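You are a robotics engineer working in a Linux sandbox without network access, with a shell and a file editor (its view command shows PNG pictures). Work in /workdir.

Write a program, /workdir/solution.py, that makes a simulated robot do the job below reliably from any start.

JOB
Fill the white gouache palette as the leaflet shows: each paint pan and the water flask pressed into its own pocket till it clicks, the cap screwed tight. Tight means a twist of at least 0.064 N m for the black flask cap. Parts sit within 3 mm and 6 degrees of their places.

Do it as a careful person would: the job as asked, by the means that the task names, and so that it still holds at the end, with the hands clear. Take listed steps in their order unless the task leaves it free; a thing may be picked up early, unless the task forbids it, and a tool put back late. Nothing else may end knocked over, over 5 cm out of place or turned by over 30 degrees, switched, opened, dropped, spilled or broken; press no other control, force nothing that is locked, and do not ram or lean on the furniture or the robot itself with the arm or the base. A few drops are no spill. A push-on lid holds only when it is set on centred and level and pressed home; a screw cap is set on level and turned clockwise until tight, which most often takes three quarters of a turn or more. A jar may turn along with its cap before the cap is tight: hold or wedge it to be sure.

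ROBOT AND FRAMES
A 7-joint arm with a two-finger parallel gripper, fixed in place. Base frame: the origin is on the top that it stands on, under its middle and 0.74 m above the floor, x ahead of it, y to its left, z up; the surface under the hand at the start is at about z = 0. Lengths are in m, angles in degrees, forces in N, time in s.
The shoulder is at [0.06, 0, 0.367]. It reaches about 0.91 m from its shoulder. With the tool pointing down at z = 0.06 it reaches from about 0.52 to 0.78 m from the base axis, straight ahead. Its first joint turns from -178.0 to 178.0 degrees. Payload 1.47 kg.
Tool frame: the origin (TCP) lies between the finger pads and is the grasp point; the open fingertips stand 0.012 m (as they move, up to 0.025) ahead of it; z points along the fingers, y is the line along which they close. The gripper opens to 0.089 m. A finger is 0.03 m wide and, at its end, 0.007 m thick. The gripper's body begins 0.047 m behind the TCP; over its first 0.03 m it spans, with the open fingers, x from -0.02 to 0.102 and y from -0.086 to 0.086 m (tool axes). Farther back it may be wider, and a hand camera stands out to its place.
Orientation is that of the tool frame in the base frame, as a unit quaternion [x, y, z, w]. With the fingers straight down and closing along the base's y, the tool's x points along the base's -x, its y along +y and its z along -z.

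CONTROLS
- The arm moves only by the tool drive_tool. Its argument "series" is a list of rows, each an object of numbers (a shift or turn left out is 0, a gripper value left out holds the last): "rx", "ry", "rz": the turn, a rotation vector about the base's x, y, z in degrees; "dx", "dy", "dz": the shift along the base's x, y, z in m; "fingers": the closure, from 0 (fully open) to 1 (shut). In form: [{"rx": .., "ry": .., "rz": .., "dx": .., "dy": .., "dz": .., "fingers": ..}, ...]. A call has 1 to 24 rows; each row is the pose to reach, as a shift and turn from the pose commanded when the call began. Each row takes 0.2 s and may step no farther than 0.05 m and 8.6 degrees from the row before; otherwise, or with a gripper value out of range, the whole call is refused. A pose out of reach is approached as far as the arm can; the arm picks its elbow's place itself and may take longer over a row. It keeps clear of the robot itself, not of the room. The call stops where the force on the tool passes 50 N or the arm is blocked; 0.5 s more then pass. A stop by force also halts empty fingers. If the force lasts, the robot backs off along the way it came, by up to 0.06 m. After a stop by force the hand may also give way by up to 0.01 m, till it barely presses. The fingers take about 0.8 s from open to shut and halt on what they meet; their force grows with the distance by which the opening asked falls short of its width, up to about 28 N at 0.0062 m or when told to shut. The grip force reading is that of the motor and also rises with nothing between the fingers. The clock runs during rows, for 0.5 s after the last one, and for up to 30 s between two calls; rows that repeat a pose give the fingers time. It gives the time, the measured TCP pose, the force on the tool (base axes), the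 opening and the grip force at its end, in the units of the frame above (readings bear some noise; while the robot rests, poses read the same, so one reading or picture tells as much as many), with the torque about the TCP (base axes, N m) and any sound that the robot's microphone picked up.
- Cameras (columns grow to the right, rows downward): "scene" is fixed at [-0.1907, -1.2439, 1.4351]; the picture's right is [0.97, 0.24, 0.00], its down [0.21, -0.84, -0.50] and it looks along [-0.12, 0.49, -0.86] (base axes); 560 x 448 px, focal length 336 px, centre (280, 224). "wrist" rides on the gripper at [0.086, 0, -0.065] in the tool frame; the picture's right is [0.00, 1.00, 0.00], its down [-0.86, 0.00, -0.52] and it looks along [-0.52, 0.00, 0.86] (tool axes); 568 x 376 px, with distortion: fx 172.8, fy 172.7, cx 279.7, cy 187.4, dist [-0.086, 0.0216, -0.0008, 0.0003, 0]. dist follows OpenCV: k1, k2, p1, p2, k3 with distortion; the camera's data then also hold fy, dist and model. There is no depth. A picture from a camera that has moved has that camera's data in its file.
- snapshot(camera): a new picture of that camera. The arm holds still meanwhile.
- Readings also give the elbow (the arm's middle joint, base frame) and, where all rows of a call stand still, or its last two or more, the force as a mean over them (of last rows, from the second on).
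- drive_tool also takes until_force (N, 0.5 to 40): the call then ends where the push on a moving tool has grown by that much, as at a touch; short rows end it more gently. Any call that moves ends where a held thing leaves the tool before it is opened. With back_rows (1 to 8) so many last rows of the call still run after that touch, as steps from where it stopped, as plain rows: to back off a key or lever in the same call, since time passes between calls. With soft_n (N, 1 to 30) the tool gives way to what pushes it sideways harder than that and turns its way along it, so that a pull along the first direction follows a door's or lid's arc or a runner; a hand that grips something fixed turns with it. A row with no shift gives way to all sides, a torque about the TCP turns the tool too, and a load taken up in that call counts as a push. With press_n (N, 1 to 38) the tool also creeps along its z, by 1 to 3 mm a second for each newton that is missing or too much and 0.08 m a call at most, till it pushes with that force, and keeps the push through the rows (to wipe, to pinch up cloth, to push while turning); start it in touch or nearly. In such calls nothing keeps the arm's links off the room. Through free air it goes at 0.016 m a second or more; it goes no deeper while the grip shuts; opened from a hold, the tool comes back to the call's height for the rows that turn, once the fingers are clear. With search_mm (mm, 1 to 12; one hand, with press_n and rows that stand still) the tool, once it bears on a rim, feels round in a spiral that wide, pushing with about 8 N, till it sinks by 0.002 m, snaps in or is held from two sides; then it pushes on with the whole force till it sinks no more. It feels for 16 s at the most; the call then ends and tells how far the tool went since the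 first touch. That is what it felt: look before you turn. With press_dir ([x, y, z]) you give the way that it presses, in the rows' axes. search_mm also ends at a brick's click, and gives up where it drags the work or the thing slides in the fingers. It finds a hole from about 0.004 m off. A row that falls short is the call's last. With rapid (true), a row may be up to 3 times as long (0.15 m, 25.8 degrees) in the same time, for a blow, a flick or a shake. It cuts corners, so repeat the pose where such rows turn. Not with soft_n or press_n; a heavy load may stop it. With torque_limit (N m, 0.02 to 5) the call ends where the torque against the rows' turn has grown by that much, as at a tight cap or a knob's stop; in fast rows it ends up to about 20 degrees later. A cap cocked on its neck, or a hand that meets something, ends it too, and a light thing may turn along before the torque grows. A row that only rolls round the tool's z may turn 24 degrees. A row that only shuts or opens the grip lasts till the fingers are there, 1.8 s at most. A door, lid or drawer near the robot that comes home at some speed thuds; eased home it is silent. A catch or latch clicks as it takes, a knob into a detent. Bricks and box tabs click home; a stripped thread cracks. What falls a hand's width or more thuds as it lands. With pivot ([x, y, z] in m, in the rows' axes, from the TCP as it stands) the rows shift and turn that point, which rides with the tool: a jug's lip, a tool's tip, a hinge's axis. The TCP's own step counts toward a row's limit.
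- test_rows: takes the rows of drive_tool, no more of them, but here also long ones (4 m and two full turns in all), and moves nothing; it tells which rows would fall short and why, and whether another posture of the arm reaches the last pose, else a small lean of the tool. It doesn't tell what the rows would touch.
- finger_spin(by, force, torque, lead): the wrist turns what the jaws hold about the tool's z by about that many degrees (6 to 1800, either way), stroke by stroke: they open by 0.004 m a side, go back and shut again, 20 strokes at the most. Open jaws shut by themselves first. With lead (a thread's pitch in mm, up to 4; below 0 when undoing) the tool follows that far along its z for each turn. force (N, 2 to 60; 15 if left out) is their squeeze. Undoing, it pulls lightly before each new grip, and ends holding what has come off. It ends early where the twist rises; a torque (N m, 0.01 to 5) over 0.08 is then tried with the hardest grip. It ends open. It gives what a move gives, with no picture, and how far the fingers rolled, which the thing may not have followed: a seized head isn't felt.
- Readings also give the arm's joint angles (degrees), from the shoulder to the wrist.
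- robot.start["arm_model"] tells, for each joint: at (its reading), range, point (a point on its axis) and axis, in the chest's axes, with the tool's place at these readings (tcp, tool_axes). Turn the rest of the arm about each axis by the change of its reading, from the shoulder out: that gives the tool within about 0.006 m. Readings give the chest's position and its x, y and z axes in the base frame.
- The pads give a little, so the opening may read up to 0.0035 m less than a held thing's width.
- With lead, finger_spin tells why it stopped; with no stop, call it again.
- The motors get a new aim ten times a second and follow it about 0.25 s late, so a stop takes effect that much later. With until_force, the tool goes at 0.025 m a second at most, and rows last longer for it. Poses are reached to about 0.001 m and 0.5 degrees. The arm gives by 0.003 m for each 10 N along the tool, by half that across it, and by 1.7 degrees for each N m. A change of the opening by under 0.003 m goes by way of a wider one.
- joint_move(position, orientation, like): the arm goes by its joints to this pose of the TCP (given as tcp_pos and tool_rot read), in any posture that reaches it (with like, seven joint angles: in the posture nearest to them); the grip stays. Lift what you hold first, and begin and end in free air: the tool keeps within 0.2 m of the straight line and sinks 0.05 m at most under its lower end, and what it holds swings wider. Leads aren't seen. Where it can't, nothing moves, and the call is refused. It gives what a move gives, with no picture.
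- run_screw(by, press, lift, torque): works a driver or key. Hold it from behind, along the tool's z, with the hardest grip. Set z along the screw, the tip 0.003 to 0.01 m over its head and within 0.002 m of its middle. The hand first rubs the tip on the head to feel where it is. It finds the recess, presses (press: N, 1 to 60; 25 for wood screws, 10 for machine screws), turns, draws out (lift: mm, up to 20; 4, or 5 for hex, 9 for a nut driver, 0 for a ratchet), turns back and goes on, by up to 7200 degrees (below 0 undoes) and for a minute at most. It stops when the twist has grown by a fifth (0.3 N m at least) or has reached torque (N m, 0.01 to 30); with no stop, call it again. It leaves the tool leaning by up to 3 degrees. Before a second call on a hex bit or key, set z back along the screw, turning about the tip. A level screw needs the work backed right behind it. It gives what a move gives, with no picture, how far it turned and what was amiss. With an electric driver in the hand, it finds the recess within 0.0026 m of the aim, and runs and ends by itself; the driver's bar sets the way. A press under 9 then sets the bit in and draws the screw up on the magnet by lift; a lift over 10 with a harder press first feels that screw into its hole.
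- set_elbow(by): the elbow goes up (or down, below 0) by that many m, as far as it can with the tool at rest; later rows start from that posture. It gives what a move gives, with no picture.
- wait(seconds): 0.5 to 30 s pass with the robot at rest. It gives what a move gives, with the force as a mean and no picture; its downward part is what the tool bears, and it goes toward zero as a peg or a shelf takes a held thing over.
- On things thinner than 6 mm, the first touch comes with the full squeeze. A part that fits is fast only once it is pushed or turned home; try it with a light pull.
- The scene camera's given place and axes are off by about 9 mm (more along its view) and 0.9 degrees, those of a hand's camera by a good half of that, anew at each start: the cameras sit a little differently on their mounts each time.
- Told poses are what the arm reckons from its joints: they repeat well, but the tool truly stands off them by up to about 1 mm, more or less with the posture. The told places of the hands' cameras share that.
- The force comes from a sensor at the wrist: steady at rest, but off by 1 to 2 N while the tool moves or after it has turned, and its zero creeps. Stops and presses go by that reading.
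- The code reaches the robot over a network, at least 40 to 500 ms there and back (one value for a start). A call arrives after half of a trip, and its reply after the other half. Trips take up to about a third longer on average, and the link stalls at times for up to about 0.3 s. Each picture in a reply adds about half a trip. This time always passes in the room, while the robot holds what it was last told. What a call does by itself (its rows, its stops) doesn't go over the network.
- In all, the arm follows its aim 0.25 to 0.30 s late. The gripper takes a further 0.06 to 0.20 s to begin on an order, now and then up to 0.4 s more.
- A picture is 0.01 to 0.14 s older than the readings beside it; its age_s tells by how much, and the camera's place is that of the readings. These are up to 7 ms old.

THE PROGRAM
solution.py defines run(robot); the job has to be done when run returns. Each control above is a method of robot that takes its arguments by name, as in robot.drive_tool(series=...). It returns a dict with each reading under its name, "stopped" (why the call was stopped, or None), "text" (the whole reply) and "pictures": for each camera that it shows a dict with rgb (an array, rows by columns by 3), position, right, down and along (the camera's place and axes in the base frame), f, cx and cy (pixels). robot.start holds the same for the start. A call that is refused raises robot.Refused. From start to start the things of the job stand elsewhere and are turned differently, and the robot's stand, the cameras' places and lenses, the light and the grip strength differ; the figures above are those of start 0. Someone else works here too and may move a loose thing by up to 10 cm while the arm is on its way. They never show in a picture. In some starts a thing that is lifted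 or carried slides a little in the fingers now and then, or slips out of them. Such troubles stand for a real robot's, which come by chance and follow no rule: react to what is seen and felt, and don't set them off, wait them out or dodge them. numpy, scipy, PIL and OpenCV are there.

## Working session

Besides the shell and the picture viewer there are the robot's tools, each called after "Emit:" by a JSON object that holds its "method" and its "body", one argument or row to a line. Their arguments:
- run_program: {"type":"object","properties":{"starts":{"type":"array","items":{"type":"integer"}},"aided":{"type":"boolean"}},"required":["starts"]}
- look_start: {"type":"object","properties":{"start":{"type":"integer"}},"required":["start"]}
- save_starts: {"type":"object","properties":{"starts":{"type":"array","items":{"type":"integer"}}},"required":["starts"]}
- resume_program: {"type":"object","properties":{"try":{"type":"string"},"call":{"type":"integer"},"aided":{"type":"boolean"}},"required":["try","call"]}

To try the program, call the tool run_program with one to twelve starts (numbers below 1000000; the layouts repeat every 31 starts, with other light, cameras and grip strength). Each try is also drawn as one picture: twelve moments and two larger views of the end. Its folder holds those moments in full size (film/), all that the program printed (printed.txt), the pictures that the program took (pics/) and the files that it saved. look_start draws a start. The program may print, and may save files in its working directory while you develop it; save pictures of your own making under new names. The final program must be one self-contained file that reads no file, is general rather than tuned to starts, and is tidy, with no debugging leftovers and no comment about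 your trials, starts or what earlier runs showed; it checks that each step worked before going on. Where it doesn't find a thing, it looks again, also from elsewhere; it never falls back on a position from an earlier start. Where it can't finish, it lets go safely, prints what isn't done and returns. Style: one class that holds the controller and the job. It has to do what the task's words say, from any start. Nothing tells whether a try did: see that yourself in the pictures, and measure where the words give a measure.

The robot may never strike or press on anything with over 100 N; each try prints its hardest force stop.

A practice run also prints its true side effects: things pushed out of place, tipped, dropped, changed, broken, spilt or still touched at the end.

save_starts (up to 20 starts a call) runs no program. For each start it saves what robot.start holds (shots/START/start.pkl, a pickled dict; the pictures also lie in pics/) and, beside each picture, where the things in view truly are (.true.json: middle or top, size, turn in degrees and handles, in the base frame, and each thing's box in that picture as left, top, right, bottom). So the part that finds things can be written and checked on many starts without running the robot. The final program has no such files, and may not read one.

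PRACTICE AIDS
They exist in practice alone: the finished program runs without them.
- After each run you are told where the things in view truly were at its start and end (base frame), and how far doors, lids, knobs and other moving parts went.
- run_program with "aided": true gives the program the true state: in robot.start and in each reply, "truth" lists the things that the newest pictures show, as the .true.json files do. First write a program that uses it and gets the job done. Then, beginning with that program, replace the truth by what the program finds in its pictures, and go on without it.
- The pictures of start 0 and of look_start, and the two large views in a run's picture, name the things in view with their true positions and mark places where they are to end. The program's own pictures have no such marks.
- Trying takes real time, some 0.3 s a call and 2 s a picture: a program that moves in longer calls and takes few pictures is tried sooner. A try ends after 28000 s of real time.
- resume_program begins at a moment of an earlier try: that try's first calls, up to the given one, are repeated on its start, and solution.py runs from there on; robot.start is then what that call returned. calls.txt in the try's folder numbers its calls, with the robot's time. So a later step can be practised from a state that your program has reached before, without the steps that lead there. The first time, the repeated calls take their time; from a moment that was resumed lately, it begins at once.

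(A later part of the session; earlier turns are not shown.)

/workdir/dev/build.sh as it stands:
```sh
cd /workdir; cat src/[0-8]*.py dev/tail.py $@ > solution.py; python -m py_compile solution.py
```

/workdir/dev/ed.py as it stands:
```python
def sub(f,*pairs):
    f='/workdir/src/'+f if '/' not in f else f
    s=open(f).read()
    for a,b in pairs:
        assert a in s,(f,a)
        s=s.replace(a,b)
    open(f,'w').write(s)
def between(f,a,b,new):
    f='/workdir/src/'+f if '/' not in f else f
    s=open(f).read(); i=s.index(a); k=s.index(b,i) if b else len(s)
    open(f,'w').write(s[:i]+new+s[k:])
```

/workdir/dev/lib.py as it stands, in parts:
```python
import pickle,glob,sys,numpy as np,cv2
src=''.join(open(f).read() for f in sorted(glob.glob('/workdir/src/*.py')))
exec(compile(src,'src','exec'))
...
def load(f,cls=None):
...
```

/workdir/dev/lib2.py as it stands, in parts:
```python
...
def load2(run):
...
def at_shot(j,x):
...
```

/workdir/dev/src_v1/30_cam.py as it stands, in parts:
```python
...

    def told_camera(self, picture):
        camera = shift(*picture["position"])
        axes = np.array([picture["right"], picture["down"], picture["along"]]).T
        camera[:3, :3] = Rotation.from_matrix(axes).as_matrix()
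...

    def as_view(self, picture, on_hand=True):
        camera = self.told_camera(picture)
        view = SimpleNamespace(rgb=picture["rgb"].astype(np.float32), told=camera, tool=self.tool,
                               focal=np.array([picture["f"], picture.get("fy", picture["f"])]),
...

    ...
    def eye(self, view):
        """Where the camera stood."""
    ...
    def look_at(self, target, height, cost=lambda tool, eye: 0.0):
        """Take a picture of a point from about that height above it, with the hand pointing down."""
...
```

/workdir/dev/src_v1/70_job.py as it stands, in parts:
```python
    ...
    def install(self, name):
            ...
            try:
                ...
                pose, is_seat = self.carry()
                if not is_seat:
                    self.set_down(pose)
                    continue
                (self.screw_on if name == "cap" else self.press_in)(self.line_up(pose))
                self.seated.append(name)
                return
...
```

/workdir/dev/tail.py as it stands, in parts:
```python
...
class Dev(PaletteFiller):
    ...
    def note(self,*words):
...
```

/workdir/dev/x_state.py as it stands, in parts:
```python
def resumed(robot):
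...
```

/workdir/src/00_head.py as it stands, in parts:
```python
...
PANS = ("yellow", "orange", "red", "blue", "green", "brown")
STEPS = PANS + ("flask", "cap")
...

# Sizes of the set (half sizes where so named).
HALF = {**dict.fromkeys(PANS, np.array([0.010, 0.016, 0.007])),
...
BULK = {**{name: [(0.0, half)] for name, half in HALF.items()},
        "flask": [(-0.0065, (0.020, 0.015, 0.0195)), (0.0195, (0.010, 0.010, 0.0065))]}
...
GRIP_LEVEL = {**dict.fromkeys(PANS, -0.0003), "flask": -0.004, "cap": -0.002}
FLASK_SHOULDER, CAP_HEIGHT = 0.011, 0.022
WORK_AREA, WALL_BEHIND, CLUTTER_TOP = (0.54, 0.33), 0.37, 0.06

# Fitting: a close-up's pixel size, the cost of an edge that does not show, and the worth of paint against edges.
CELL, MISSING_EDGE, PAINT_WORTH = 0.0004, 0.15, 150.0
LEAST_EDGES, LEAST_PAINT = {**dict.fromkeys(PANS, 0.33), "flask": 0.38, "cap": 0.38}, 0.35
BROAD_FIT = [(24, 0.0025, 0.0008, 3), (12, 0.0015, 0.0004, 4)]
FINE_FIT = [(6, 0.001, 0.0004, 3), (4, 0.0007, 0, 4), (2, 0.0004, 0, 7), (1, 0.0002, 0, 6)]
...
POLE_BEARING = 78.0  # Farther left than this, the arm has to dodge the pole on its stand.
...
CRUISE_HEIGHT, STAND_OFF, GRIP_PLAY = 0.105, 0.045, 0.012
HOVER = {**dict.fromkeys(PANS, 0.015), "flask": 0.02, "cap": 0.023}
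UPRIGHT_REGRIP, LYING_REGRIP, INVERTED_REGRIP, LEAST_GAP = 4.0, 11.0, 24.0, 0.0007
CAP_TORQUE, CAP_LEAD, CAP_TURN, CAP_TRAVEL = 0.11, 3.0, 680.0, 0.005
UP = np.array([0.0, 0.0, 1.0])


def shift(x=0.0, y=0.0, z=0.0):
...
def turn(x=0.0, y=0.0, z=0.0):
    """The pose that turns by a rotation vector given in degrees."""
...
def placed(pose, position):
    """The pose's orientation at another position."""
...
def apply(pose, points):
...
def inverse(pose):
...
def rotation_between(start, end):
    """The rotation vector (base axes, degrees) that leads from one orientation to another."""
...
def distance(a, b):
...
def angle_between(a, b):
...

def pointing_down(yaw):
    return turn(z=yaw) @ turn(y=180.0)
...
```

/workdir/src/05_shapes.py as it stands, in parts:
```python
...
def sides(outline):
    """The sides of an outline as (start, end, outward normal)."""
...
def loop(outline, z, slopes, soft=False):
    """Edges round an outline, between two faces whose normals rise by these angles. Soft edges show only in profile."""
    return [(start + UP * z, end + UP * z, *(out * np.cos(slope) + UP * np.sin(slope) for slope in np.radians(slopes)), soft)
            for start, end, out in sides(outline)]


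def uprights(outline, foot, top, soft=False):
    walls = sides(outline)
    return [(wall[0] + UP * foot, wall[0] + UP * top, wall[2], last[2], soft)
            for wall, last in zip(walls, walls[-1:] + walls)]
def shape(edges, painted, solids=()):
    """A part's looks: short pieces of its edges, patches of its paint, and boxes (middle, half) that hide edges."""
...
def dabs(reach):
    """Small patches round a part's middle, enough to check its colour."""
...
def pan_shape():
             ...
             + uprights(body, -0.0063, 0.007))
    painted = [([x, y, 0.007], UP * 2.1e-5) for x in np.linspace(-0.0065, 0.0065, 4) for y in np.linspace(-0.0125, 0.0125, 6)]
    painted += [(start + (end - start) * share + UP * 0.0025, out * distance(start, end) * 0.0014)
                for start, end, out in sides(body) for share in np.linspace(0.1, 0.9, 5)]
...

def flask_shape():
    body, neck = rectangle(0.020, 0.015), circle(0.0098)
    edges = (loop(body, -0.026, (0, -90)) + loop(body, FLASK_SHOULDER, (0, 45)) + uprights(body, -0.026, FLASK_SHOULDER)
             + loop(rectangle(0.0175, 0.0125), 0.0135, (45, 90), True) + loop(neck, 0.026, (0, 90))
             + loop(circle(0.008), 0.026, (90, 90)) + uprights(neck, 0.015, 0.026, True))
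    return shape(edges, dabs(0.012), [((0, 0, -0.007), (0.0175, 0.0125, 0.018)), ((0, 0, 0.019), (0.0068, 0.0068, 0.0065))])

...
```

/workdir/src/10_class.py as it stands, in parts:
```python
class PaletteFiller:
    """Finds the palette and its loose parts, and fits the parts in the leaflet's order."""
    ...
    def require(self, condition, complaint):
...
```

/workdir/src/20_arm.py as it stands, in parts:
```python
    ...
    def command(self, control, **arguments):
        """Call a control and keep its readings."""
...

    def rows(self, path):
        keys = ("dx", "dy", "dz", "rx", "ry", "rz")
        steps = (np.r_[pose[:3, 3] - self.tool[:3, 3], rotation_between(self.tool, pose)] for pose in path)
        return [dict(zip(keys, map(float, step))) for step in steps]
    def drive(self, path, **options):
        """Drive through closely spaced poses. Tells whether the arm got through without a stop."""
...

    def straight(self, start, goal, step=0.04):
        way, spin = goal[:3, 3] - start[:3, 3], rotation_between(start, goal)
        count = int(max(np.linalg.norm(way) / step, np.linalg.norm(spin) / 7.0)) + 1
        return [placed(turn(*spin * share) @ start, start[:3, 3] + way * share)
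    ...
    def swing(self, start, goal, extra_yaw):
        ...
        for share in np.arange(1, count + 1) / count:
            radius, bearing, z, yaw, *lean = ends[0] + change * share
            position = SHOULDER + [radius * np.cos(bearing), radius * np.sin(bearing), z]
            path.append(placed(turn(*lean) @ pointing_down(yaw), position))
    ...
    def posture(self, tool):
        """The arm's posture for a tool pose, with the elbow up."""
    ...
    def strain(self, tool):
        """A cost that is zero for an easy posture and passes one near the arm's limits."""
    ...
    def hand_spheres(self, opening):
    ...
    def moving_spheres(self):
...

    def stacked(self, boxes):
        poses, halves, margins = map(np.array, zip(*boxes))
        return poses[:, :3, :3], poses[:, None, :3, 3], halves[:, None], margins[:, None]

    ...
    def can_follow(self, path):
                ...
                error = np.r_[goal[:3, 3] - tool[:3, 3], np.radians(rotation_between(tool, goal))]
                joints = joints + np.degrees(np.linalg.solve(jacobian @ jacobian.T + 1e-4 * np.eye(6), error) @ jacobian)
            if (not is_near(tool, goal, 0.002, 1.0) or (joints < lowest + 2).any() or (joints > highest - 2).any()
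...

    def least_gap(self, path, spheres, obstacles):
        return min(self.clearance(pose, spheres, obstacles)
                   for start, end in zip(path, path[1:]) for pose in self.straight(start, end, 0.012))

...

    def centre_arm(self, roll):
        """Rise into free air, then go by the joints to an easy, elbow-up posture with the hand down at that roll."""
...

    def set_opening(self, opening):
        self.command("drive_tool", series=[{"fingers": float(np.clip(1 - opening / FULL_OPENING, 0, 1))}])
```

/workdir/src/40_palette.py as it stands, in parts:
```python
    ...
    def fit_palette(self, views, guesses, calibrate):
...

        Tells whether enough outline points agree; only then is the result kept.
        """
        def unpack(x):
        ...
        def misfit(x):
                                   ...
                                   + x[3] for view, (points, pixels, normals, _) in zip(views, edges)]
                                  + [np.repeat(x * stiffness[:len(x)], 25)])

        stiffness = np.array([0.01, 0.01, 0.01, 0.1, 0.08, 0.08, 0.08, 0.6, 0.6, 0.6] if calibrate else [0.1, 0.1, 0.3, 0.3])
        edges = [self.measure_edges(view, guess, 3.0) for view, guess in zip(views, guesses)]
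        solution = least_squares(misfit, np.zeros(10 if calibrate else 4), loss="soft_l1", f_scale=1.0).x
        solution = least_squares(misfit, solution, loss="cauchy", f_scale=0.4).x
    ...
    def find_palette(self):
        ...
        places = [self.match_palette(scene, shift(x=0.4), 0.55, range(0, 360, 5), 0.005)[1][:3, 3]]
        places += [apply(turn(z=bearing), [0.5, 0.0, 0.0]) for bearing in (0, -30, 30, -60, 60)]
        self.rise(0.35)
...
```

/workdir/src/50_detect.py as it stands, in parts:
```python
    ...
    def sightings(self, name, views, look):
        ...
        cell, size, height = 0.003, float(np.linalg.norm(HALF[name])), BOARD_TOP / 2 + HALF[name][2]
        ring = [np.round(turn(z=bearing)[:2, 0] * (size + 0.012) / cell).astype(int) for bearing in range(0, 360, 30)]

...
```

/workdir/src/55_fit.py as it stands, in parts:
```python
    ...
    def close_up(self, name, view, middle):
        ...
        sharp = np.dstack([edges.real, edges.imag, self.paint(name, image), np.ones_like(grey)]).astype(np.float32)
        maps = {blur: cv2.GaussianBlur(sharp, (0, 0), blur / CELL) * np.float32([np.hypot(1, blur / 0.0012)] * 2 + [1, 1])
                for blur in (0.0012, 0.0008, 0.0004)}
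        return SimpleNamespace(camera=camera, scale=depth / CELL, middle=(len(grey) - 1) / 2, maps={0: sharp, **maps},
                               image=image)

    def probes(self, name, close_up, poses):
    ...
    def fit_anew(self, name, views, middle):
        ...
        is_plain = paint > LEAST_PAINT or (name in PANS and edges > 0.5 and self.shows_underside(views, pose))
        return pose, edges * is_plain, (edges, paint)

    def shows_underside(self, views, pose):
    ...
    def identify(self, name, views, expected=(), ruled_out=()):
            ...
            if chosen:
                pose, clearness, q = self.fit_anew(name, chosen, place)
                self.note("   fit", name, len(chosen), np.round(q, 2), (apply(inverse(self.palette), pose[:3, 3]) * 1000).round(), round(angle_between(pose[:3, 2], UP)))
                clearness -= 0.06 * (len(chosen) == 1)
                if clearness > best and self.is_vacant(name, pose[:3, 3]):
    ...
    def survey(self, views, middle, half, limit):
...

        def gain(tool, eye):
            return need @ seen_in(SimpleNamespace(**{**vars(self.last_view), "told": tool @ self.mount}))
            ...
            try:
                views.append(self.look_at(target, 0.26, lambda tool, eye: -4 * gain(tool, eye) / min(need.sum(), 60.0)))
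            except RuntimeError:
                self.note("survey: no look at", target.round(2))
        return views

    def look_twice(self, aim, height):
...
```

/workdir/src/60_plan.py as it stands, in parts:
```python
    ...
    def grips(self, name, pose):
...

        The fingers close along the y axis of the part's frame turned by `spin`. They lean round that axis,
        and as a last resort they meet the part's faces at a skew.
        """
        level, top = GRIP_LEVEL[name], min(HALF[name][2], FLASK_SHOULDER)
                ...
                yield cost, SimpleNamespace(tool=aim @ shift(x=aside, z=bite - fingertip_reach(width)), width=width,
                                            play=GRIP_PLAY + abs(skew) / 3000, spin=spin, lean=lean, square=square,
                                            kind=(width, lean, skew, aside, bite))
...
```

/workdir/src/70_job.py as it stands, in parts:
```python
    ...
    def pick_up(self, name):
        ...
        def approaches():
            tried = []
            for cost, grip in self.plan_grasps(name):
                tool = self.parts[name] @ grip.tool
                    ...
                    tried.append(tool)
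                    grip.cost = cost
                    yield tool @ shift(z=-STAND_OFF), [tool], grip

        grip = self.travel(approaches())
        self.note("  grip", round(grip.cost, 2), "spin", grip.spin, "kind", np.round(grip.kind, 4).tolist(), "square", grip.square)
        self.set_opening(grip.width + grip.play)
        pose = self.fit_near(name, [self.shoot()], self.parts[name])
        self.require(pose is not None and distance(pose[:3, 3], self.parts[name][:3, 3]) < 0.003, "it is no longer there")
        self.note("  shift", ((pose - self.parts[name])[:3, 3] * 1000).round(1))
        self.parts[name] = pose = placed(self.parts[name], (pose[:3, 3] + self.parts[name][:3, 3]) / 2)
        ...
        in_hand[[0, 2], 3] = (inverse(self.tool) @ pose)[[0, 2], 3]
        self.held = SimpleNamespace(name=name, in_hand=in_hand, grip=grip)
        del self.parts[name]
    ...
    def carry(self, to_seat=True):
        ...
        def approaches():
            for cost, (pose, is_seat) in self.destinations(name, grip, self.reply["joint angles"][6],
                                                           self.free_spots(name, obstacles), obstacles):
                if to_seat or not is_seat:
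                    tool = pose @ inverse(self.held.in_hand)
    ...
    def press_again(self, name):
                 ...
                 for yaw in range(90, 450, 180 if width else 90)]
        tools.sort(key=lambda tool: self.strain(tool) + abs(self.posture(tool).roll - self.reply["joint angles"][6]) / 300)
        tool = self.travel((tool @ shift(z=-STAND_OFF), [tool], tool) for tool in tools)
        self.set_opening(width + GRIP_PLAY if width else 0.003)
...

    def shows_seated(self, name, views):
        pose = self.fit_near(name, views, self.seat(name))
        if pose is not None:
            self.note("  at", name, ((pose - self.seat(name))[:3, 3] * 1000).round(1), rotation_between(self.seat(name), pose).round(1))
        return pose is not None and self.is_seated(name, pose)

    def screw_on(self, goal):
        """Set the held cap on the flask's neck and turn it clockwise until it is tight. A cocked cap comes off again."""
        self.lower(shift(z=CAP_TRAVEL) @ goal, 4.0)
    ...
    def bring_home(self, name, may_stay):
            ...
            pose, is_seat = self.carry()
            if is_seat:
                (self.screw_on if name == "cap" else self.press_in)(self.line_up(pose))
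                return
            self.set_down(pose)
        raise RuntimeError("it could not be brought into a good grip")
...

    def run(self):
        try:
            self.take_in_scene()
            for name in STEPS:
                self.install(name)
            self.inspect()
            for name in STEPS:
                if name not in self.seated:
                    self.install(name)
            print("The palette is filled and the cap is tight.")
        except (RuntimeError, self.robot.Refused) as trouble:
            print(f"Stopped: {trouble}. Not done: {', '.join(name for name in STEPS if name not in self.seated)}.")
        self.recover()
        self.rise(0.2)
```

```bash
cd /workdir; cat > dev/t_swing.py <<'EOF'
exec(open('/workdir/dev/lib2.py').read())
run='039_start115'
j,shots=load2(run); d=pickle.load(open(f'/workdir/runs/{run}/shots.pkl','rb')); j.arm_model=d['arm_model']
at_shot(j,shots[-1]); j.leaflet=j.palette@shift(y=0.15); j.in_reach=lambda p:True
print(j.clutter)
def cf(path):
    q=np.array(j.reply['joint angles']); Q=[]
    for goal in path:
        for _ in range(3):
            tool,J=j.kinematics(q); e=np.r_[goal[:3,3]-tool[:3,3],np.radians(rotation_between(tool,goal))]
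            q=q+np.degrees(np.linalg.solve(J@J.T+1e-4*np.eye(6),e)@J)
        Q.append(q)
    print('   ',len(path),round(max(p[2,3] for p in path),2),PaletteFiller.can_follow(j,path),np.min(Q,0).round(),np.max(Q,0).round())
    return PaletteFiller.can_follow(j,path)
j.can_follow=cf
for b in (-80,-20):
    easy=placed(pointing_down(0),apply(turn(z=b),[0.42,0,0.28])); easy=easy@turn(z=-j.posture(easy).roll)
    j.tool=easy; j.reply['joint angles']=j.posture(easy).joints.tolist()
    for roll in (-90,0,90):
        g=placed(pointing_down(0),[0.25,0.25,0.1]); g=g@turn(z=roll-j.posture(g).roll)
        print(b,roll,j.route(g) is not None)
EOF
python dev/t_swing.py
```

```text
[]
    32 0.28 False [-88. -71.   0. 133.   0.  54.   0.] [-24.  -7.  96. 154.  86.  89. 222.]
    72 0.28 False [ -88. -124.    0.  133.    0.   54.    0.] [-27.  -7.  93. 154. 109. 126. 580.]
    37 0.28 False [ -88.  -37.    0.  133.  -21.   17. -112.] [  9.   7.  61. 160.  28.  62.   0.]
-80 -90 False
    32 0.28 False [-88. -42.   0. 133.   0.  18. -29.] [ -0.  -7. 119. 160.  39.  66.   0.]
    36 0.28 False [-88. -85.   0. 133.   0.  54.   0.] [-29.  -7.  95. 153.  92.  98. 307.]
    73 0.28 False [ -88.  -29.    0.  133.   -5.   16. -367.] [ 38.   4.  18. 161.   8.  57.   0.]
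-80 0 False
    32 0.28 False [-88. -50.   0. 133.   0.  32.   0.] [ -9.  -7. 104. 156.  62.  72.  55.]
    48 0.28 False [-88. -99.   0. 133.   0.  54.   0.] [-28.  -7.  94. 153.  97. 108. 396.]
    61 0.28 False [ -88.  -30.    0.  133.   -8.   16. -281.] [ 28.   4.  31. 161.  14.  58.   0.]
-80 90 False
    29 0.28 True [-23. -29.   0. 143.  -6.  16. -98.] [ 35.   4.  22. 161.  10.  57.   0.]
-20 -90 True
    19 0.28 True [-23. -32.   0. 143. -12.  16. -15.] [ 21.   5.  41. 161.  18.  59.   8.]
-20 0 True
    19 0.28 False [-23. -37.   0. 143. -23.  17.   0.] [  8.   8.  63. 160.  29.  62. 106.]
    56 0.28 False [-40. -92.   0. 143.   0.  54.   0.] [-23. -17.  94. 153.  94. 103. 395.]
    53 0.28 False [ -23.  -28.  -12.  143.   -5.   16. -272.] [ 65.   4.   0. 161.   3.  57.   0.]
-20 90 False
```

```bash
cd /workdir; python - <<'EOF'
exec(open('/workdir/dev/ed.py').read())
between('src/20_arm.py','    def centre_arm(self, roll):','    def set_opening','''    def centre_arm(self, roll, swing=0.0):
        """Rise into free air, then go by the joints to an easy, elbow-up posture with the hand down at that roll.

        On the way the arm may swing round its base by an angle.
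        """
        spheres, obstacles = self.moving_spheres(), self.obstacles()
        for height in np.arange(np.clip(self.tool[2, 3], CRUISE_HEIGHT, 0.38), 0.4, 0.04):
            self.rise(height)
            radius = np.clip(np.linalg.norm(self.tool[:2, 3]), 0.36, 0.6)
            easy = turn(z=min(bearing(self.tool) + swing, POLE_BEARING - 8.0)) @ shift(x=radius, z=height) @ turn(y=180.0)
            easy = easy @ turn(z=roll - self.posture(easy).roll)
            joints = self.posture(easy).joints
            if all(self.clearance(self.kinematics(step)[0], spheres, obstacles) > 0.035
                   for step in np.linspace(self.reply["joint angles"], joints, 40)):
                with contextlib.suppress(self.robot.Refused):
                    self.command("joint_move", position=easy[:3, 3].tolist(), like=joints.tolist(),
                                 orientation=Rotation.from_matrix(easy[:3, :3]).as_quat().tolist())
                    return
                self.note("joint move refused")

    def travel(self, goals):
        """Go to the first of the (pose, poses to follow, label) that there is a route to, and return its label.

        Where there is none, the arm is centred, and after that also swung towards the first goal.
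        """
        if abs(self.reply["joint angles"][2]) > 25.0 and not self.held:
            self.centre_arm(np.clip(self.reply["joint angles"][6], -150.0, 150.0))
        first, *rounds = itertools.tee(goals, 5)
        first = next(first, None)
        self.require(first, "there is no room for the hand")
        for number, options in enumerate(rounds):
            if number == 1:
                self.centre_arm(0.0)
            elif number > 1:
                self.centre_arm(np.clip(self.posture(first[0]).roll, -120.0, 120.0),
                                np.clip(bearing(first[0]) - bearing(self.tool), -75.0, 75.0))
            routes = ((self.route(goal, then), label) for goal, then, label in itertools.islice(options, 30 if number else 3))
            path, label = next((pair for pair in routes if pair[0]), (None, None))
            if path and self.drive(path):
                return label
            self.require(not (path and self.reply["stopped"]), f"the arm was stopped ({self.reply['stopped']})")
            self.note("centring the arm", number, bool(path), self.reply["joint angles"])
        raise RuntimeError("there is no clear way for the arm")

''')
sub('src/00_head.py',('def pointing_down(yaw):','''def bearing(pose):
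    """The direction of a pose's position from the base, in degrees to the left."""
    return float(np.degrees(np.arctan2(pose[1, 3], pose[0, 3])))


def pointing_down(yaw):'''))
sub('src/20_arm.py',('radius, bearing, z, yaw, *lean = ends[0] + change * share','radius, angle, z, yaw, *lean = ends[0] + change * share'),('[radius * np.cos(bearing), radius * np.sin(bearing), z]','[radius * np.cos(angle), radius * np.sin(angle), z]'))
sub('src/40_palette.py',('apply(turn(z=bearing), [0.5, 0.0, 0.0]) for bearing in','apply(turn(z=angle), [0.5, 0.0, 0.0]) for angle in'))
sub('src/50_detect.py',('turn(z=bearing)[:2, 0] * (size + 0.012) / cell).astype(int) for bearing in','turn(z=angle)[:2, 0] * (size + 0.012) / cell).astype(int) for angle in'))
EOF
grep -n bearing src/*.py; grep -c "centring" runs/039_*/log.txt; grep -h "centring" runs/039_*/log.txt | grep -v "^$" | head -60; python dev/mkresume.py 039_start115 76
```

```text
src/00_head.py:126:def bearing(pose):
src/20_arm.py:219:            easy = turn(z=min(bearing(self.tool) + swing, POLE_BEARING - 8.0)) @ shift(x=radius, z=height) @ turn(y=180.0)
src/20_arm.py:245:                                np.clip(bearing(first[0]) - bearing(self.tool), -75.0, 75.0))
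runs/039_start110/log.txt:1
runs/039_start112/log.txt:0
runs/039_start115/log.txt:24
runs/039_start116/log.txt:1
runs/039_start117/log.txt:0
runs/039_start119/log.txt:1
runs/039_start120/log.txt:0
runs/039_start123/log.txt:1
runs/039_start127/log.txt:2
runs/039_start131/log.txt:1
runs/039_start75/log.txt:0
runs/039_start85/log.txt:1
[231] centring the arm False [28.0, -2.0, 0.7, 167.9, 1.7, 14.4, 86.8]
[85] centring the arm False [-81.0, -2.4, -2.3, 139.9, -0.3, 42.6, 27.3]
[88] centring the arm False [-79.5, -2.4, -3.9, 139.9, -0.4, 42.5, 0.3]
[96] centring the arm False [-79.5, -2.4, -3.9, 139.9, -0.4, 42.5, 0.5]
[105] centring the arm False [-79.0, -7.4, -4.3, 136.8, -0.9, 50.7, 0.8]
[108] centring the arm False [-79.0, -7.5, -4.3, 136.8, -0.9, 50.7, 0.8]
[116] centring the arm False [-79.0, -7.5, -4.3, 136.8, -0.9, 50.7, 0.8]
[125] centring the arm False [-78.5, -11.2, -4.7, 132.5, -1.2, 58.6, 1.1]
[128] centring the arm False [-78.5, -11.2, -4.7, 132.5, -1.2, 58.6, 1.1]
[135] centring the arm False [-78.5, -11.2, -4.7, 132.5, -1.2, 58.6, 1.1]
[144] centring the arm False [-78.0, -13.5, -5.0, 127.2, -1.4, 66.3, 1.2]
[147] centring the arm False [-78.0, -13.5, -5.0, 127.2, -1.4, 66.3, 1.2]
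[154] centring the arm False [-78.0, -13.5, -5.0, 127.2, -1.4, 66.3, 1.2]
[164] centring the arm False [-81.2, -14.7, -2.0, 121.0, -0.6, 73.7, 0.6]
[166] centring the arm False [-81.0, -14.5, -2.2, 123.3, -0.7, 71.3, 0.7]
[174] centring the arm False [-81.0, -14.5, -2.2, 123.3, -0.7, 71.2, 0.7]
[184] centring the arm False [-80.4, -15.0, -2.6, 116.4, -0.8, 78.6, 0.8]
[186] centring the arm False [-79.9, -14.5, -3.2, 123.2, -1.0, 71.4, 0.9]
[194] centring the arm False [-79.9, -14.6, -3.2, 123.3, -1.0, 71.3, 0.8]
[204] centring the arm False [-79.3, -15.0, -3.6, 116.3, -1.0, 78.7, 1.0]
[206] centring the arm False [-78.8, -14.6, -4.2, 123.4, -1.2, 71.3, 1.1]
[214] centring the arm False [-78.8, -14.6, -4.2, 123.4, -1.2, 71.2, 1.1]
[224] centring the arm False [-78.2, -15.1, -4.5, 116.5, -1.3, 78.6, 1.2]
[226] centring the arm False [-77.7, -14.7, -5.1, 123.5, -1.5, 71.3, 1.3]
[234] centring the arm False [-77.8, -14.7, -5.1, 123.7, -1.5, 71.1, 1.3]
[34] centring the arm False [-21.9, -22.6, 1.0, 159.2, 0.6, 43.4, 149.5]
[81] centring the arm False [-30.4, 41.6, 19.4, 100.3, -19.1, 41.4, -121.3]
[126] centring the arm False [-45.0, 3.1, -3.5, 159.9, -0.4, 17.2, 136.7]
[126] centring the arm True [-19.6, 72.9, 1.9, 44.0, 18.1, 63.3, 84.5]
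[215] centring the arm False [42.6, 19.3, -2.4, 138.2, 2.0, 22.4, 113.4]
[82] centring the arm False [28.2, 0.8, -0.9, 167.9, -0.8, 11.2, -121.6]
[159] centring the arm False [6.2, 0.7, -11.6, 167.9, 2.6, 11.4, 127.0]
call 57 survey 74.9 [] held None
```

```bash
cd /workdir; cat > dev/xN.py <<'EOF'
def run(robot):
    j=resumed(robot)
    j.parts['yellow']=shift(0.253,0.257,0.014)
    j.install('yellow')
    for p in ([0.05,-0.42,0.0],[0.12,0.45,0.0],[0.02,-0.5,0.0],[0.2,0.5,0],[0.0,-0.35,0.0],[0.1,0.35,0]):
        try:
            j.look_at(np.array(p),0.15); print('ok',p,j.reply['joint angles'],j.reply['t'])
        except RuntimeError as e: print('FAIL',p,e)
    print(open('log.txt').read()[-2500:])
EOF
sh dev/build.sh dev/x_state.py dev/xN.py
```

```text
(no output)
```

Emit:
{"method": "resume_program", "body": {
  "try": "039_start115",
  "call": 57,
  "aided": true
}}

```text
start 115: the program ran to its end; ended at 206 s after 89 calls; force stops 0; side effects: none; picture: runs/040_start115/film.png
truly, at the start (base frame, m): yellow paint pan middle [0.253, 0.257, 0.014], turned 148.0 degrees; orange paint pan middle [0.215, -0.161, 0.016], turned -122.0 degrees; red paint pan middle [0.416, 0.261, 0.012], turned -120.0 degrees; blue paint pan middle [0.442, -0.018, 0.016], turned -132.0 degrees; green paint pan middle [0.224, -0.408, 0.007], turned -10.0 degrees; brown paint pan middle [0.354, 0.248, 0.016], turned 125.0 degrees; water flask middle [0.469, -0.343, 0.032], turned 18.0 degrees; black flask cap middle [0.176, -0.377, 0.008], turned 149.0 degrees; white gouache palette middle [0.33, -0.06, 0.02], turned -90.0 degrees; gouache set leaflet middle [0.582, -0.056, 0.133], turned -92.0 degrees; gouache work board middle [0.33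, -0.06, 0.008], turned -90.0 degrees
truly, at the end (base frame, m): green paint pan middle [0.224, -0.408, 0.007], turned -10.0 degrees; water flask middle [0.469, -0.343, 0.032], turned 18.0 degrees; black flask cap middle [0.176, -0.377, 0.008], turned 149.0 degrees; sample basket middle [0.47, 0.45, 0.03], turned -90.0 degrees; teal t-shirt middle [0.477, 0.454, 0.036], its own corners (two of the hem, then the upper outer ends) [[0.469, 0.472, 0.025], [0.463, 0.452, 0.005], [0.538, 0.435, 0.005], [0.373, 0.43, 0.012]], the middle of its top edge [0.474, 0.392, 0.005], 19% lying open
ok [0.05, -0.42, 0.0] [-55.6, 21.8, -23.6, 139.4, 23.1, 22.2, 6.1] 121.5
ok [0.12, 0.45, 0.0] [43.5, 38.4, 35.8, 116.5, -37.3, 36.6, 164.3] 143.9
ok [0.02, -0.5, 0.0] [-61.4, 28.9, -35.3, 132.1, 35.8, 28.2, -65.4] 160.2
ok [0.2, 0.5, 0] [43.4, 42.0, 34.9, 109.9, -37.0, 40.0, 160.8] 177.3
ok [0.0, -0.35, 0.0] [-50.3, 15.9, -44.1, 154.3, 38.1, 17.6, -70.2] 193.6
ok [0.1, 0.35, 0] [47.9, 22.0, 27.4, 139.7, -25.7, 23.0, 157.5] 206.0
[75] yellow
[79] centring the arm 0 False [-76.6, -2.5, -6.7, 139.9, -0.6, 42.6, 27.9]
[94]    fit yellow 2 [0.79 0.99] [-316.  -77.   14.] 24
[98]   grip 1.78 spin 0 kind [0.032, 0.0, 0.0, 0.0, -0.0025] square True
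[100]    near yellow 0.79 0.98
[100]   shift [0.4 0.1 0. ]
[109]   to seat [-100.  -22.   26.] 0
[109]   TRUE in hand [-1.3 -0.5  0.3] 1
[109] palette fit [ 0.19 -0.14 -0.1  -0.1 ] 111 111
[109]   in hand -0.9 0.4 1.0 [0.68 0.97]
[111]   lined up [-0.1 -0.1  9.7] [-0.1 -0.2 -0. ]
[114]   heard snap
[114]   lowered [-0.5 -0.8  1.6] [0.4, -2.3, -0.7]
[116]    near yellow 0.73 1.0
[116]   at yellow [-0.3  0.6  0. ] [0.  0.  0.1]
[122] centring the arm 0 False [-55.6, 21.8, -23.6, 139.4, 23.1, 22.2, 6.1]
```

```bash
cd /workdir; cat > dev/xN.py <<'EOF'
def run(robot):
    j=resumed(robot)
    route=j.route
    j.route=lambda g,t=(): route(g,t) if abs(bearing(g)-bearing(j.tool))<25 else None
    for p in ([0.12,0.45,0.0],[0.02,-0.5,0.0],[0.3,0.55,0],[0.3,-0.55,0.0],[0.1,0.35,0]):
        try:
            j.look_at(np.array(p),0.15); print('ok',p,j.reply['joint angles'],j.reply['t'])
        except RuntimeError as e: print('FAIL',p,e)
    print(open('log.txt').read()[-2500:])
EOF
sh dev/build.sh dev/x_state.py dev/xN.py
```

```text
(no output)
```

Emit:
{"method": "resume_program", "body": {
  "try": "039_start115",
  "call": 57,
  "aided": true
}}

```text
start 115: the program ran to its end; ended at 138 s after 45 calls; force stops 0; side effects: none; picture: runs/041_start115/film.png
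truly, at the start (base frame, m): yellow paint pan middle [0.253, 0.257, 0.014], turned 148.0 degrees; orange paint pan middle [0.215, -0.161, 0.016], turned -122.0 degrees; red paint pan middle [0.416, 0.261, 0.012], turned -120.0 degrees; blue paint pan middle [0.442, -0.018, 0.016], turned -132.0 degrees; green paint pan middle [0.224, -0.408, 0.007], turned -10.0 degrees; brown paint pan middle [0.354, 0.248, 0.016], turned 125.0 degrees; water flask middle [0.469, -0.343, 0.032], turned 18.0 degrees; black flask cap middle [0.176, -0.377, 0.008], turned 149.0 degrees; white gouache palette middle [0.33, -0.06, 0.02], turned -90.0 degrees; gouache set leaflet middle [0.582, -0.056, 0.133], turned -92.0 degrees; gouache work board middle [0.33, -0.06, 0.008], turned -90.0 degrees
truly, at the end (base frame, m): yellow paint pan middle [0.253, 0.257, 0.014], turned 148.0 degrees; red paint pan middle [0.416, 0.261, 0.012], turned -120.0 degrees; blue paint pan middle [0.442, -0.018, 0.016], turned -132.0 degrees; green paint pan middle [0.224, -0.408, 0.007], turned -10.0 degrees; brown paint pan middle [0.354, 0.248, 0.016], turned 125.0 degrees; water flask middle [0.469, -0.343, 0.032], turned 18.0 degrees; black flask cap middle [0.176, -0.377, 0.008], turned 149.0 degrees; sample basket middle [0.47, 0.45, 0.03], turned -90.0 degrees; teal t-shirt middle [0.477, 0.454, 0.036], its own corners (two of the hem, then the upper outer ends) [[0.469, 0.472, 0.025], [0.463, 0.452, 0.005], [0.538, 0.435, 0.005], [0.373, 0.43, 0.012]], the middle of its top edge [0.474, 0.392, 0.005], 19% lying open; white gouache palette middle [0.33, -0.06, 0.02], turned -90.0 degrees; gouache work board middle [0.33, -0.06, 0.008], turned -90.0 degrees
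ok [0.12, 0.45, 0.0] [73.1, 20.8, 1.2, 137.8, -1.2, 21.5, -134.8] 91.0
ok [0.02, -0.5, 0.0] [-87.3, 19.5, -3.4, 140.1, 4.1, 20.8, 55.7] 105.7
ok [0.3, 0.55, 0] [61.0, 46.8, 4.0, 90.4, -4.0, 42.9, -128.0] 119.2
FAIL [0.3, -0.55, 0.0] there is no clear way for the arm
ok [0.1, 0.35, 0] [65.2, 8.6, 7.4, 158.6, -5.3, 13.1, 2.8] 137.6
[79] centring the arm 0 False [-81.8, -2.6, -1.6, 140.2, -0.4, 42.3, 27.4]
[81] centring the arm 1 False [-80.1, -2.7, -3.3, 140.2, -0.3, 42.3, 0.0]
[85] centring the arm 2 False [-0.3, -11.6, 0.1, 149.5, 0.2, 42.1, -120.4]
[91] centring the arm 0 False [73.1, 20.8, 1.2, 137.8, -1.2, 21.5, -134.8]
[96] centring the arm 1 False [73.9, 17.3, 0.6, 138.1, -0.8, 24.7, 0.9]
[100] centring the arm 2 False [-8.0, 4.7, -1.1, 146.5, 0.5, 28.7, 58.4]
[106] centring the arm 0 False [-87.3, 19.5, -3.4, 140.1, 4.1, 20.8, 55.7]
[109] centring the arm 1 False [-91.4, 15.7, 0.4, 140.9, 0.3, 23.5, -0.2]
[113] centring the arm 2 False [-9.5, 8.2, 0.4, 152.4, -0.9, 19.3, -119.3]
[119] centring the arm 0 False [61.0, 46.8, 4.0, 90.4, -4.0, 42.9, -128.0]
[124] centring the arm 1 False [64.5, 37.2, 0.3, 103.7, -0.5, 38.9, 0.2]
[132] centring the arm 2 False [62.7, 18.5, 2.7, 83.7, -1.0, 77.6, 0.4]
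[133] centring the arm 3 False [62.7, 18.6, 2.7, 83.6, -1.0, 77.7, 0.4]
```

```bash
cd /workdir; python - <<'EOF'
exec(open('/workdir/dev/ed.py').read())
sub('src/20_arm.py',("radius = np.clip(np.linalg.norm(self.tool[:2, 3]), 0.36, 0.6)","radius = np.clip(np.linalg.norm(self.tool[:2, 3]), 0.36, 0.42 if swing else 0.6)"))
EOF
grep -h -B1 -A2 -i "warn" runs/03*/printed.txt | sort | uniq -c | sort -rn | head; python -m pyflakes --version; python -m pycodestyle --version; python -m pylint --version; awk 'length>120 && $0 !~ /self.note\(/ {print FILENAME":"FNR": "length}' src/*.py; grep -n "self.note(" src/*.py | wc -l
```

```text
src/05_shapes.py:18: 125
src/05_shapes.py:52: 126
src/05_shapes.py:63: 124
src/20_arm.py:147: 121
src/20_arm.py:219: 122
src/20_arm.py:246: 126
src/40_palette.py:98: 125
src/55_fit.py:26: 122
src/60_plan.py:96: 140
src/70_job.py:25: 122
src/70_job.py:143: 123
src/70_job.py:183: 121
26
python3.13: No module named pyflakes
python3.13: No module named pycodestyle
python3.13: No module named pylint
```

```bash
cd /workdir; cp -r src dev/src_039; python - <<'EOF'
exec(open('/workdir/dev/ed.py').read())
sub('00_head.py',
("LEAST_EDGES, LEAST_PAINT = {**dict.fromkeys(PANS, 0.33), \"flask\": 0.38, \"cap\": 0.38}, 0.35\nBROAD_FIT",
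 "# The shares of its edges and its paint that a part must show, and the schedules of the search for its pose.\nLEAST_EDGES, LEAST_PAINT = {**dict.fromkeys(PANS, 0.33), \"flask\": 0.38, \"cap\": 0.38}, 0.35\nBROAD_FIT"),
("UPRIGHT_REGRIP, LYING_REGRIP, INVERTED_REGRIP, LEAST_GAP = 4.0, 11.0, 24.0, 0.0007\nCAP_TORQUE, CAP_LEAD, CAP_TURN, CAP_TRAVEL = 0.11, 3.0, 680.0, 0.005\nUP = np.array([0.0, 0.0, 1.0])\n",
 """# Planning: the costs of setting a part down to grip it anew, and the least room round the fingers.
UPRIGHT_REGRIP, LYING_REGRIP, INVERTED_REGRIP, LEAST_GAP = 4.0, 11.0, 24.0, 0.0007
# The cap: the twist asked for (well over 0.064 N m), its thread's pitch (mm), and how far it turns and sinks.
CAP_TORQUE, CAP_LEAD, CAP_TURN, CAP_TRAVEL = 0.11, 3.0, 680.0, 0.005

UP = np.array([0.0, 0.0, 1.0])
"""),
("FLASK_SHOULDER, CAP_HEIGHT = 0.011, 0.022\nWORK_AREA, WALL_BEHIND, CLUTTER_TOP = (0.54, 0.33), 0.37, 0.06\n",
 "FLASK_SHOULDER, CAP_HEIGHT = 0.011, 0.022\n\n# The surroundings, in the palette frame: the half size of the area searched, the wall, and other things' height.\nWORK_AREA, WALL_BEHIND, CLUTTER_TOP = (0.54, 0.33), 0.37, 0.06\n"),
("# Sizes of the set (half sizes where so named).","# Sizes of the set (half sizes where so named). BULK lists each part's boxes as (height of the middle, half sizes)."),
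)
sub('05_shapes.py',
("""    return [(start + UP * z, end + UP * z, *(out * np.cos(slope) + UP * np.sin(slope) for slope in np.radians(slopes)), soft)
            for start, end, out in sides(outline)]""",
"""    return [(start + UP * z, end + UP * z, *(out * np.cos(rise) + UP * np.sin(rise) for rise in np.radians(slopes)), soft)
            for start, end, out in sides(outline)]""".replace("""    return [(start + UP * z, end + UP * z, *(out * np.cos(rise) + UP * np.sin(rise) for rise in np.radians(slopes)), soft)
            for start, end, out in sides(outline)]""","""    rises = np.radians(slopes)
    return [(start + UP * z, end + UP * z, *(out * np.cos(rise) + UP * np.sin(rise) for rise in rises), soft)
            for start, end, out in sides(outline)]""")),
("""    painted = [([x, y, 0.007], UP * 2.1e-5) for x in np.linspace(-0.0065, 0.0065, 4) for y in np.linspace(-0.0125, 0.0125, 6)]""",
"""    painted = [([x, y, 0.007], UP * 2.1e-5)
               for x in np.linspace(-0.0065, 0.0065, 4) for y in np.linspace(-0.0125, 0.0125, 6)]"""),
("""    return shape(edges, dabs(0.012), [((0, 0, -0.007), (0.0175, 0.0125, 0.018)), ((0, 0, 0.019), (0.0068, 0.0068, 0.0065))])""",
"""    solids = [((0, 0, -0.007), (0.0175, 0.0125, 0.018)), ((0, 0, 0.019), (0.0068, 0.0068, 0.0065))]
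    return shape(edges, dabs(0.012), solids)"""),
('def flask_shape():\n','def flask_shape():\n    """A box with sloping shoulders and an open neck."""\n'),
('def uprights(outline, foot, top, soft=False):\n','def uprights(outline, foot, top, soft=False):\n    """Edges that rise from the corners of an outline."""\n'),
)
sub('20_arm.py',
("""                joints = joints + np.degrees(np.linalg.solve(jacobian @ jacobian.T + 1e-4 * np.eye(6), error) @ jacobian)""",
"""                damped = jacobian @ jacobian.T + 1e-4 * np.eye(6)
                joints = joints + np.degrees(np.linalg.solve(damped, error) @ jacobian)"""),
("""            easy = turn(z=min(bearing(self.tool) + swing, POLE_BEARING - 8.0)) @ shift(x=radius, z=height) @ turn(y=180.0)
""","""            angle = min(bearing(self.tool) + swing, POLE_BEARING - 8.0)
            easy = turn(z=angle) @ shift(x=radius, z=height) @ turn(y=180.0)
"""),
("""            routes = ((self.route(goal, then), label) for goal, then, label in itertools.islice(options, 30 if number else 3))
""","""            options = itertools.islice(options, 30 if number else 3)
            routes = ((self.route(goal, then), label) for goal, then, label in options)
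"""),
('    def rows(self, path):\n','    def rows(self, path):\n        """Poses as rows for drive_tool, counted from where the tool is."""\n'),
('    def straight(self, start, goal, step=0.04):\n','    def straight(self, start, goal, step=0.04):\n        """Poses on a straight line, close enough together to be rows."""\n'),
('    def least_gap(self, path, spheres, obstacles):\n','    def least_gap(self, path, spheres, obstacles):\n        """The smallest clearance along a path."""\n'),
('    def stacked(self, boxes):\n','    def stacked(self, boxes):\n        """Boxes as arrays of their axes, middles, half sizes and margins."""\n'),
)
sub('30_cam.py',
('    def told_camera(self, picture):\n','    def told_camera(self, picture):\n        """The camera\'s pose as the robot tells it."""\n'),
('    def as_view(self, picture, on_hand=True):\n','    def as_view(self, picture, on_hand=True):\n        """A picture with its camera\'s data, and the last row that the fingers and what they hold leave free."""\n'),
("told=camera, tool=self.tool,","told=camera,"),
)
sub('40_palette.py',
("""        stiffness = np.array([0.01, 0.01, 0.01, 0.1, 0.08, 0.08, 0.08, 0.6, 0.6, 0.6] if calibrate else [0.1, 0.1, 0.3, 0.3])
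""","""        stiffness = np.repeat([0.01, 0.1, 0.08, 0.6], [3, 1, 3, 3]) if calibrate else np.array([0.1, 0.1, 0.3, 0.3])
"""),
("[np.repeat(x * stiffness[:len(x)], 25)]","[np.repeat(x * stiffness, 25)]"),
("np.zeros(10 if calibrate else 4)","np.zeros(len(stiffness))"),
("""        Tells whether enough outline points agree; only then is the result kept.
""","""        The unknowns are the palette's shift and turn, a bias of the outlines, and the camera's shift and turn.
        Tells whether enough outline points agree; only then is the result kept.
"""),
)
sub('55_fit.py',
("""        maps = {blur: cv2.GaussianBlur(sharp, (0, 0), blur / CELL) * np.float32([np.hypot(1, blur / 0.0012)] * 2 + [1, 1])
                for blur in (0.0012, 0.0008, 0.0004)}
        return SimpleNamespace(camera=camera, scale=depth / CELL, middle=(len(grey) - 1) / 2, maps={0: sharp, **maps},
                               image=image)
""","""        maps = {0: sharp}
        for blur in (0.0012, 0.0008, 0.0004):
            boost = np.hypot(1, blur / 0.0012)
            maps[blur] = cv2.GaussianBlur(sharp, (0, 0), blur / CELL) * np.float32([boost, boost, 1, 1])
        return SimpleNamespace(camera=camera, scale=depth / CELL, middle=(len(grey) - 1) / 2, maps=maps)
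"""),
("        return pose, edges * is_plain, (edges, paint)\n",
 """        self.note("   fit", name, len(views), np.round([edges, paint], 2), (apply(inverse(self.palette), pose[:3, 3]) * 1000).round(), round(angle_between(pose[:3, 2], UP)))
        return pose, edges * is_plain
"""),
("""                pose, clearness, q = self.fit_anew(name, chosen, place)
                self.note("   fit", name, len(chosen), np.round(q, 2), (apply(inverse(self.palette), pose[:3, 3]) * 1000).round(), round(angle_between(pose[:3, 2], UP)))
""","""                pose, clearness = self.fit_anew(name, chosen, place)
"""),
("""            try:
                views.append(self.look_at(target, 0.26, lambda tool, eye: -4 * gain(tool, eye) / min(need.sum(), 60.0)))
            except RuntimeError:
                self.note("survey: no look at", target.round(2))
""","""            with contextlib.suppress(RuntimeError):
                views.append(self.look_at(target, 0.26, lambda tool, eye: -4 * gain(tool) / min(need.sum(), 60.0)))
"""),
("        def gain(tool, eye):","        def gain(tool):"),
)
sub('60_plan.py',
("""            if is_seat:
                return turning + self.strain(tool) + (0.0 if self.clearance(tool, self.hand_spheres(grip.width), obstacles) > 0 else np.inf)
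            return turning + self.awkwardness(tool, grip, obstacles)
""","""            if not is_seat:
                return turning + self.awkwardness(tool, grip, obstacles)
            fits = self.clearance(tool, self.hand_spheres(grip.width), obstacles) > 0.0
            return turning + self.strain(tool) if fits else np.inf
"""),
("""        The fingers close along the y axis of the part's frame turned by `spin`. They lean round that axis,
        and as a last resort they meet the part's faces at a skew.
""","""        The fingers close along the y axis of the part's frame turned by `spin`. They may lean round that axis,
        stand aside, bite less deep, and as a last resort meet the part's faces at a skew. `cover` is how much
        of a face they touch, compared with a square grip. Only a square grip can take a part to its seat.
"""),
("spin=spin, lean=lean, square=square,","spin=spin, lean=lean, square=square,"),
)
sub('70_job.py',
("""            for cost, grip in self.plan_grasps(name):""","""            for _, grip in self.plan_grasps(name):"""),
("""                    grip.cost = cost\n""",""),
("""self.note("  grip", round(grip.cost, 2), "spin",""","""self.note("  grip", "spin","""),
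("""        self.require(pose is not None and distance(pose[:3, 3], self.parts[name][:3, 3]) < 0.003, "it is no longer there")
""","""        is_there = pose is not None and distance(pose[:3, 3], self.parts[name][:3, 3]) < 0.003
        self.require(is_there, "it is no longer there")
"""),
("""            for cost, (pose, is_seat) in self.destinations(name, grip, self.reply["joint angles"][6],
                                                           self.free_spots(name, obstacles), obstacles):
""","""            roll, spots = self.reply["joint angles"][6], self.free_spots(name, obstacles)
            for _, (pose, is_seat) in self.destinations(name, grip, roll, spots, obstacles):
"""),
("""        tools.sort(key=lambda tool: self.strain(tool) + abs(self.posture(tool).roll - self.reply["joint angles"][6]) / 300)
""","""        roll = self.reply["joint angles"][6]
        tools.sort(key=lambda tool: self.strain(tool) + abs(self.posture(tool).roll - roll) / 300)
"""),
("""        if pose is not None:
            self.note("  at", name, ((pose - self.seat(name))[:3, 3] * 1000).round(1), rotation_between(self.seat(name), pose).round(1))
""","""        self.note("  at", name, pose is not None and (((pose - self.seat(name))[:3, 3] * 1000).round(1), rotation_between(self.seat(name), pose).round(1)))
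"""),
('    def shows_seated(self, name, views):\n','    def shows_seated(self, name, views):\n        """Whether pictures show a part in its place."""\n'),
('"""Set the held cap on the flask\'s neck and turn it clockwise until it is tight. A cocked cap comes off again."""','"""Set the held cap on the neck and turn it clockwise until it is tight. A cocked cap is taken off again."""'),
)
between('70_job.py','    def run(self):',None,'''    def run(self):
        try:
            self.take_in_scene()
            for name in STEPS:
                self.install(name)
            self.inspect()
            for name in STEPS:
                if name not in self.seated:
                    self.install(name)
            print("The palette is filled and the cap is tight.")
        except (RuntimeError, self.robot.Refused) as trouble:
            print(f"Stopped: {trouble}. Not done: {', '.join(name for name in STEPS if name not in self.seated)}.")
        with contextlib.suppress(self.robot.Refused):
            self.recover()
            self.rise(0.2)
''')
EOF
grep -n "\.tool\b" src/*.py | grep -n "view\.tool\|v\.tool"; grep -n "view.tool\|v\.tool" dev/*.py | head -3
cat > dev/final.py <<'EOF'
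import glob,re,ast
s=''.join(open(f).read() for f in sorted(glob.glob('/workdir/src/*.py')))
s=re.sub(r'\n    def note\(self, \*words\):\n.*\n','',s)
s=''.join(l for l in s.splitlines(True) if not l.lstrip().startswith('self.note('))
s=re.sub(r'\n\n\n(    [#d])',r'\n\n\1',s)
s=re.sub(r'([^\n])\n(    # -----)',r'\1\n\n\2',s)
open('/workdir/solution.py','w').write(s)
t=ast.parse(s); assert 'note' not in s
for i,l in enumerate(s.splitlines(),1):
    if len(l)>120: print('long',i,len(l))
names=re.findall(r'[A-Za-z_]\w*',s)
from collections import Counter
c=Counter(names)
defs={n.name for n in ast.walk(t) if isinstance(n,ast.FunctionDef)}|{n.id for n in ast.walk(t) if isinstance(n,ast.Name) and isinstance(n.ctx,ast.Store)}|{n.attr for n in ast.walk(t) if isinstance(n,ast.Attribute) and isinstance(n.ctx,ast.Store)}|{k.arg for n in ast.walk(t) if isinstance(n,ast.Call) and getattr(n.func,'id','')=='SimpleNamespace' for k in n.keywords if k.arg}|{a.asname or a.name for n in ast.walk(t) if isinstance(n,(ast.Import,ast.ImportFrom)) for a in n.names}
print('used once:',[d for d in defs if c[d]<2])
for f in ast.walk(t):
    if isinstance(f,ast.FunctionDef):
        st={n.id for n in ast.walk(f) if isinstance(n,ast.Name) and isinstance(n.ctx,ast.Store)}|{a.arg for a in f.args.args}; ld={n.id for n in ast.walk(f) if isinstance(n,ast.Name) and isinstance(n.ctx,ast.Load)}
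        u=st-ld-{'_','self'}
        if u: print('unused in',f.name,u)
print(len(s.splitlines()),'lines')
EOF
python dev/final.py
```

```text
used once: ['__init__']
1601 lines
```

```bash
cd /workdir; sh dev/build.sh
```

```text
(no output)
```

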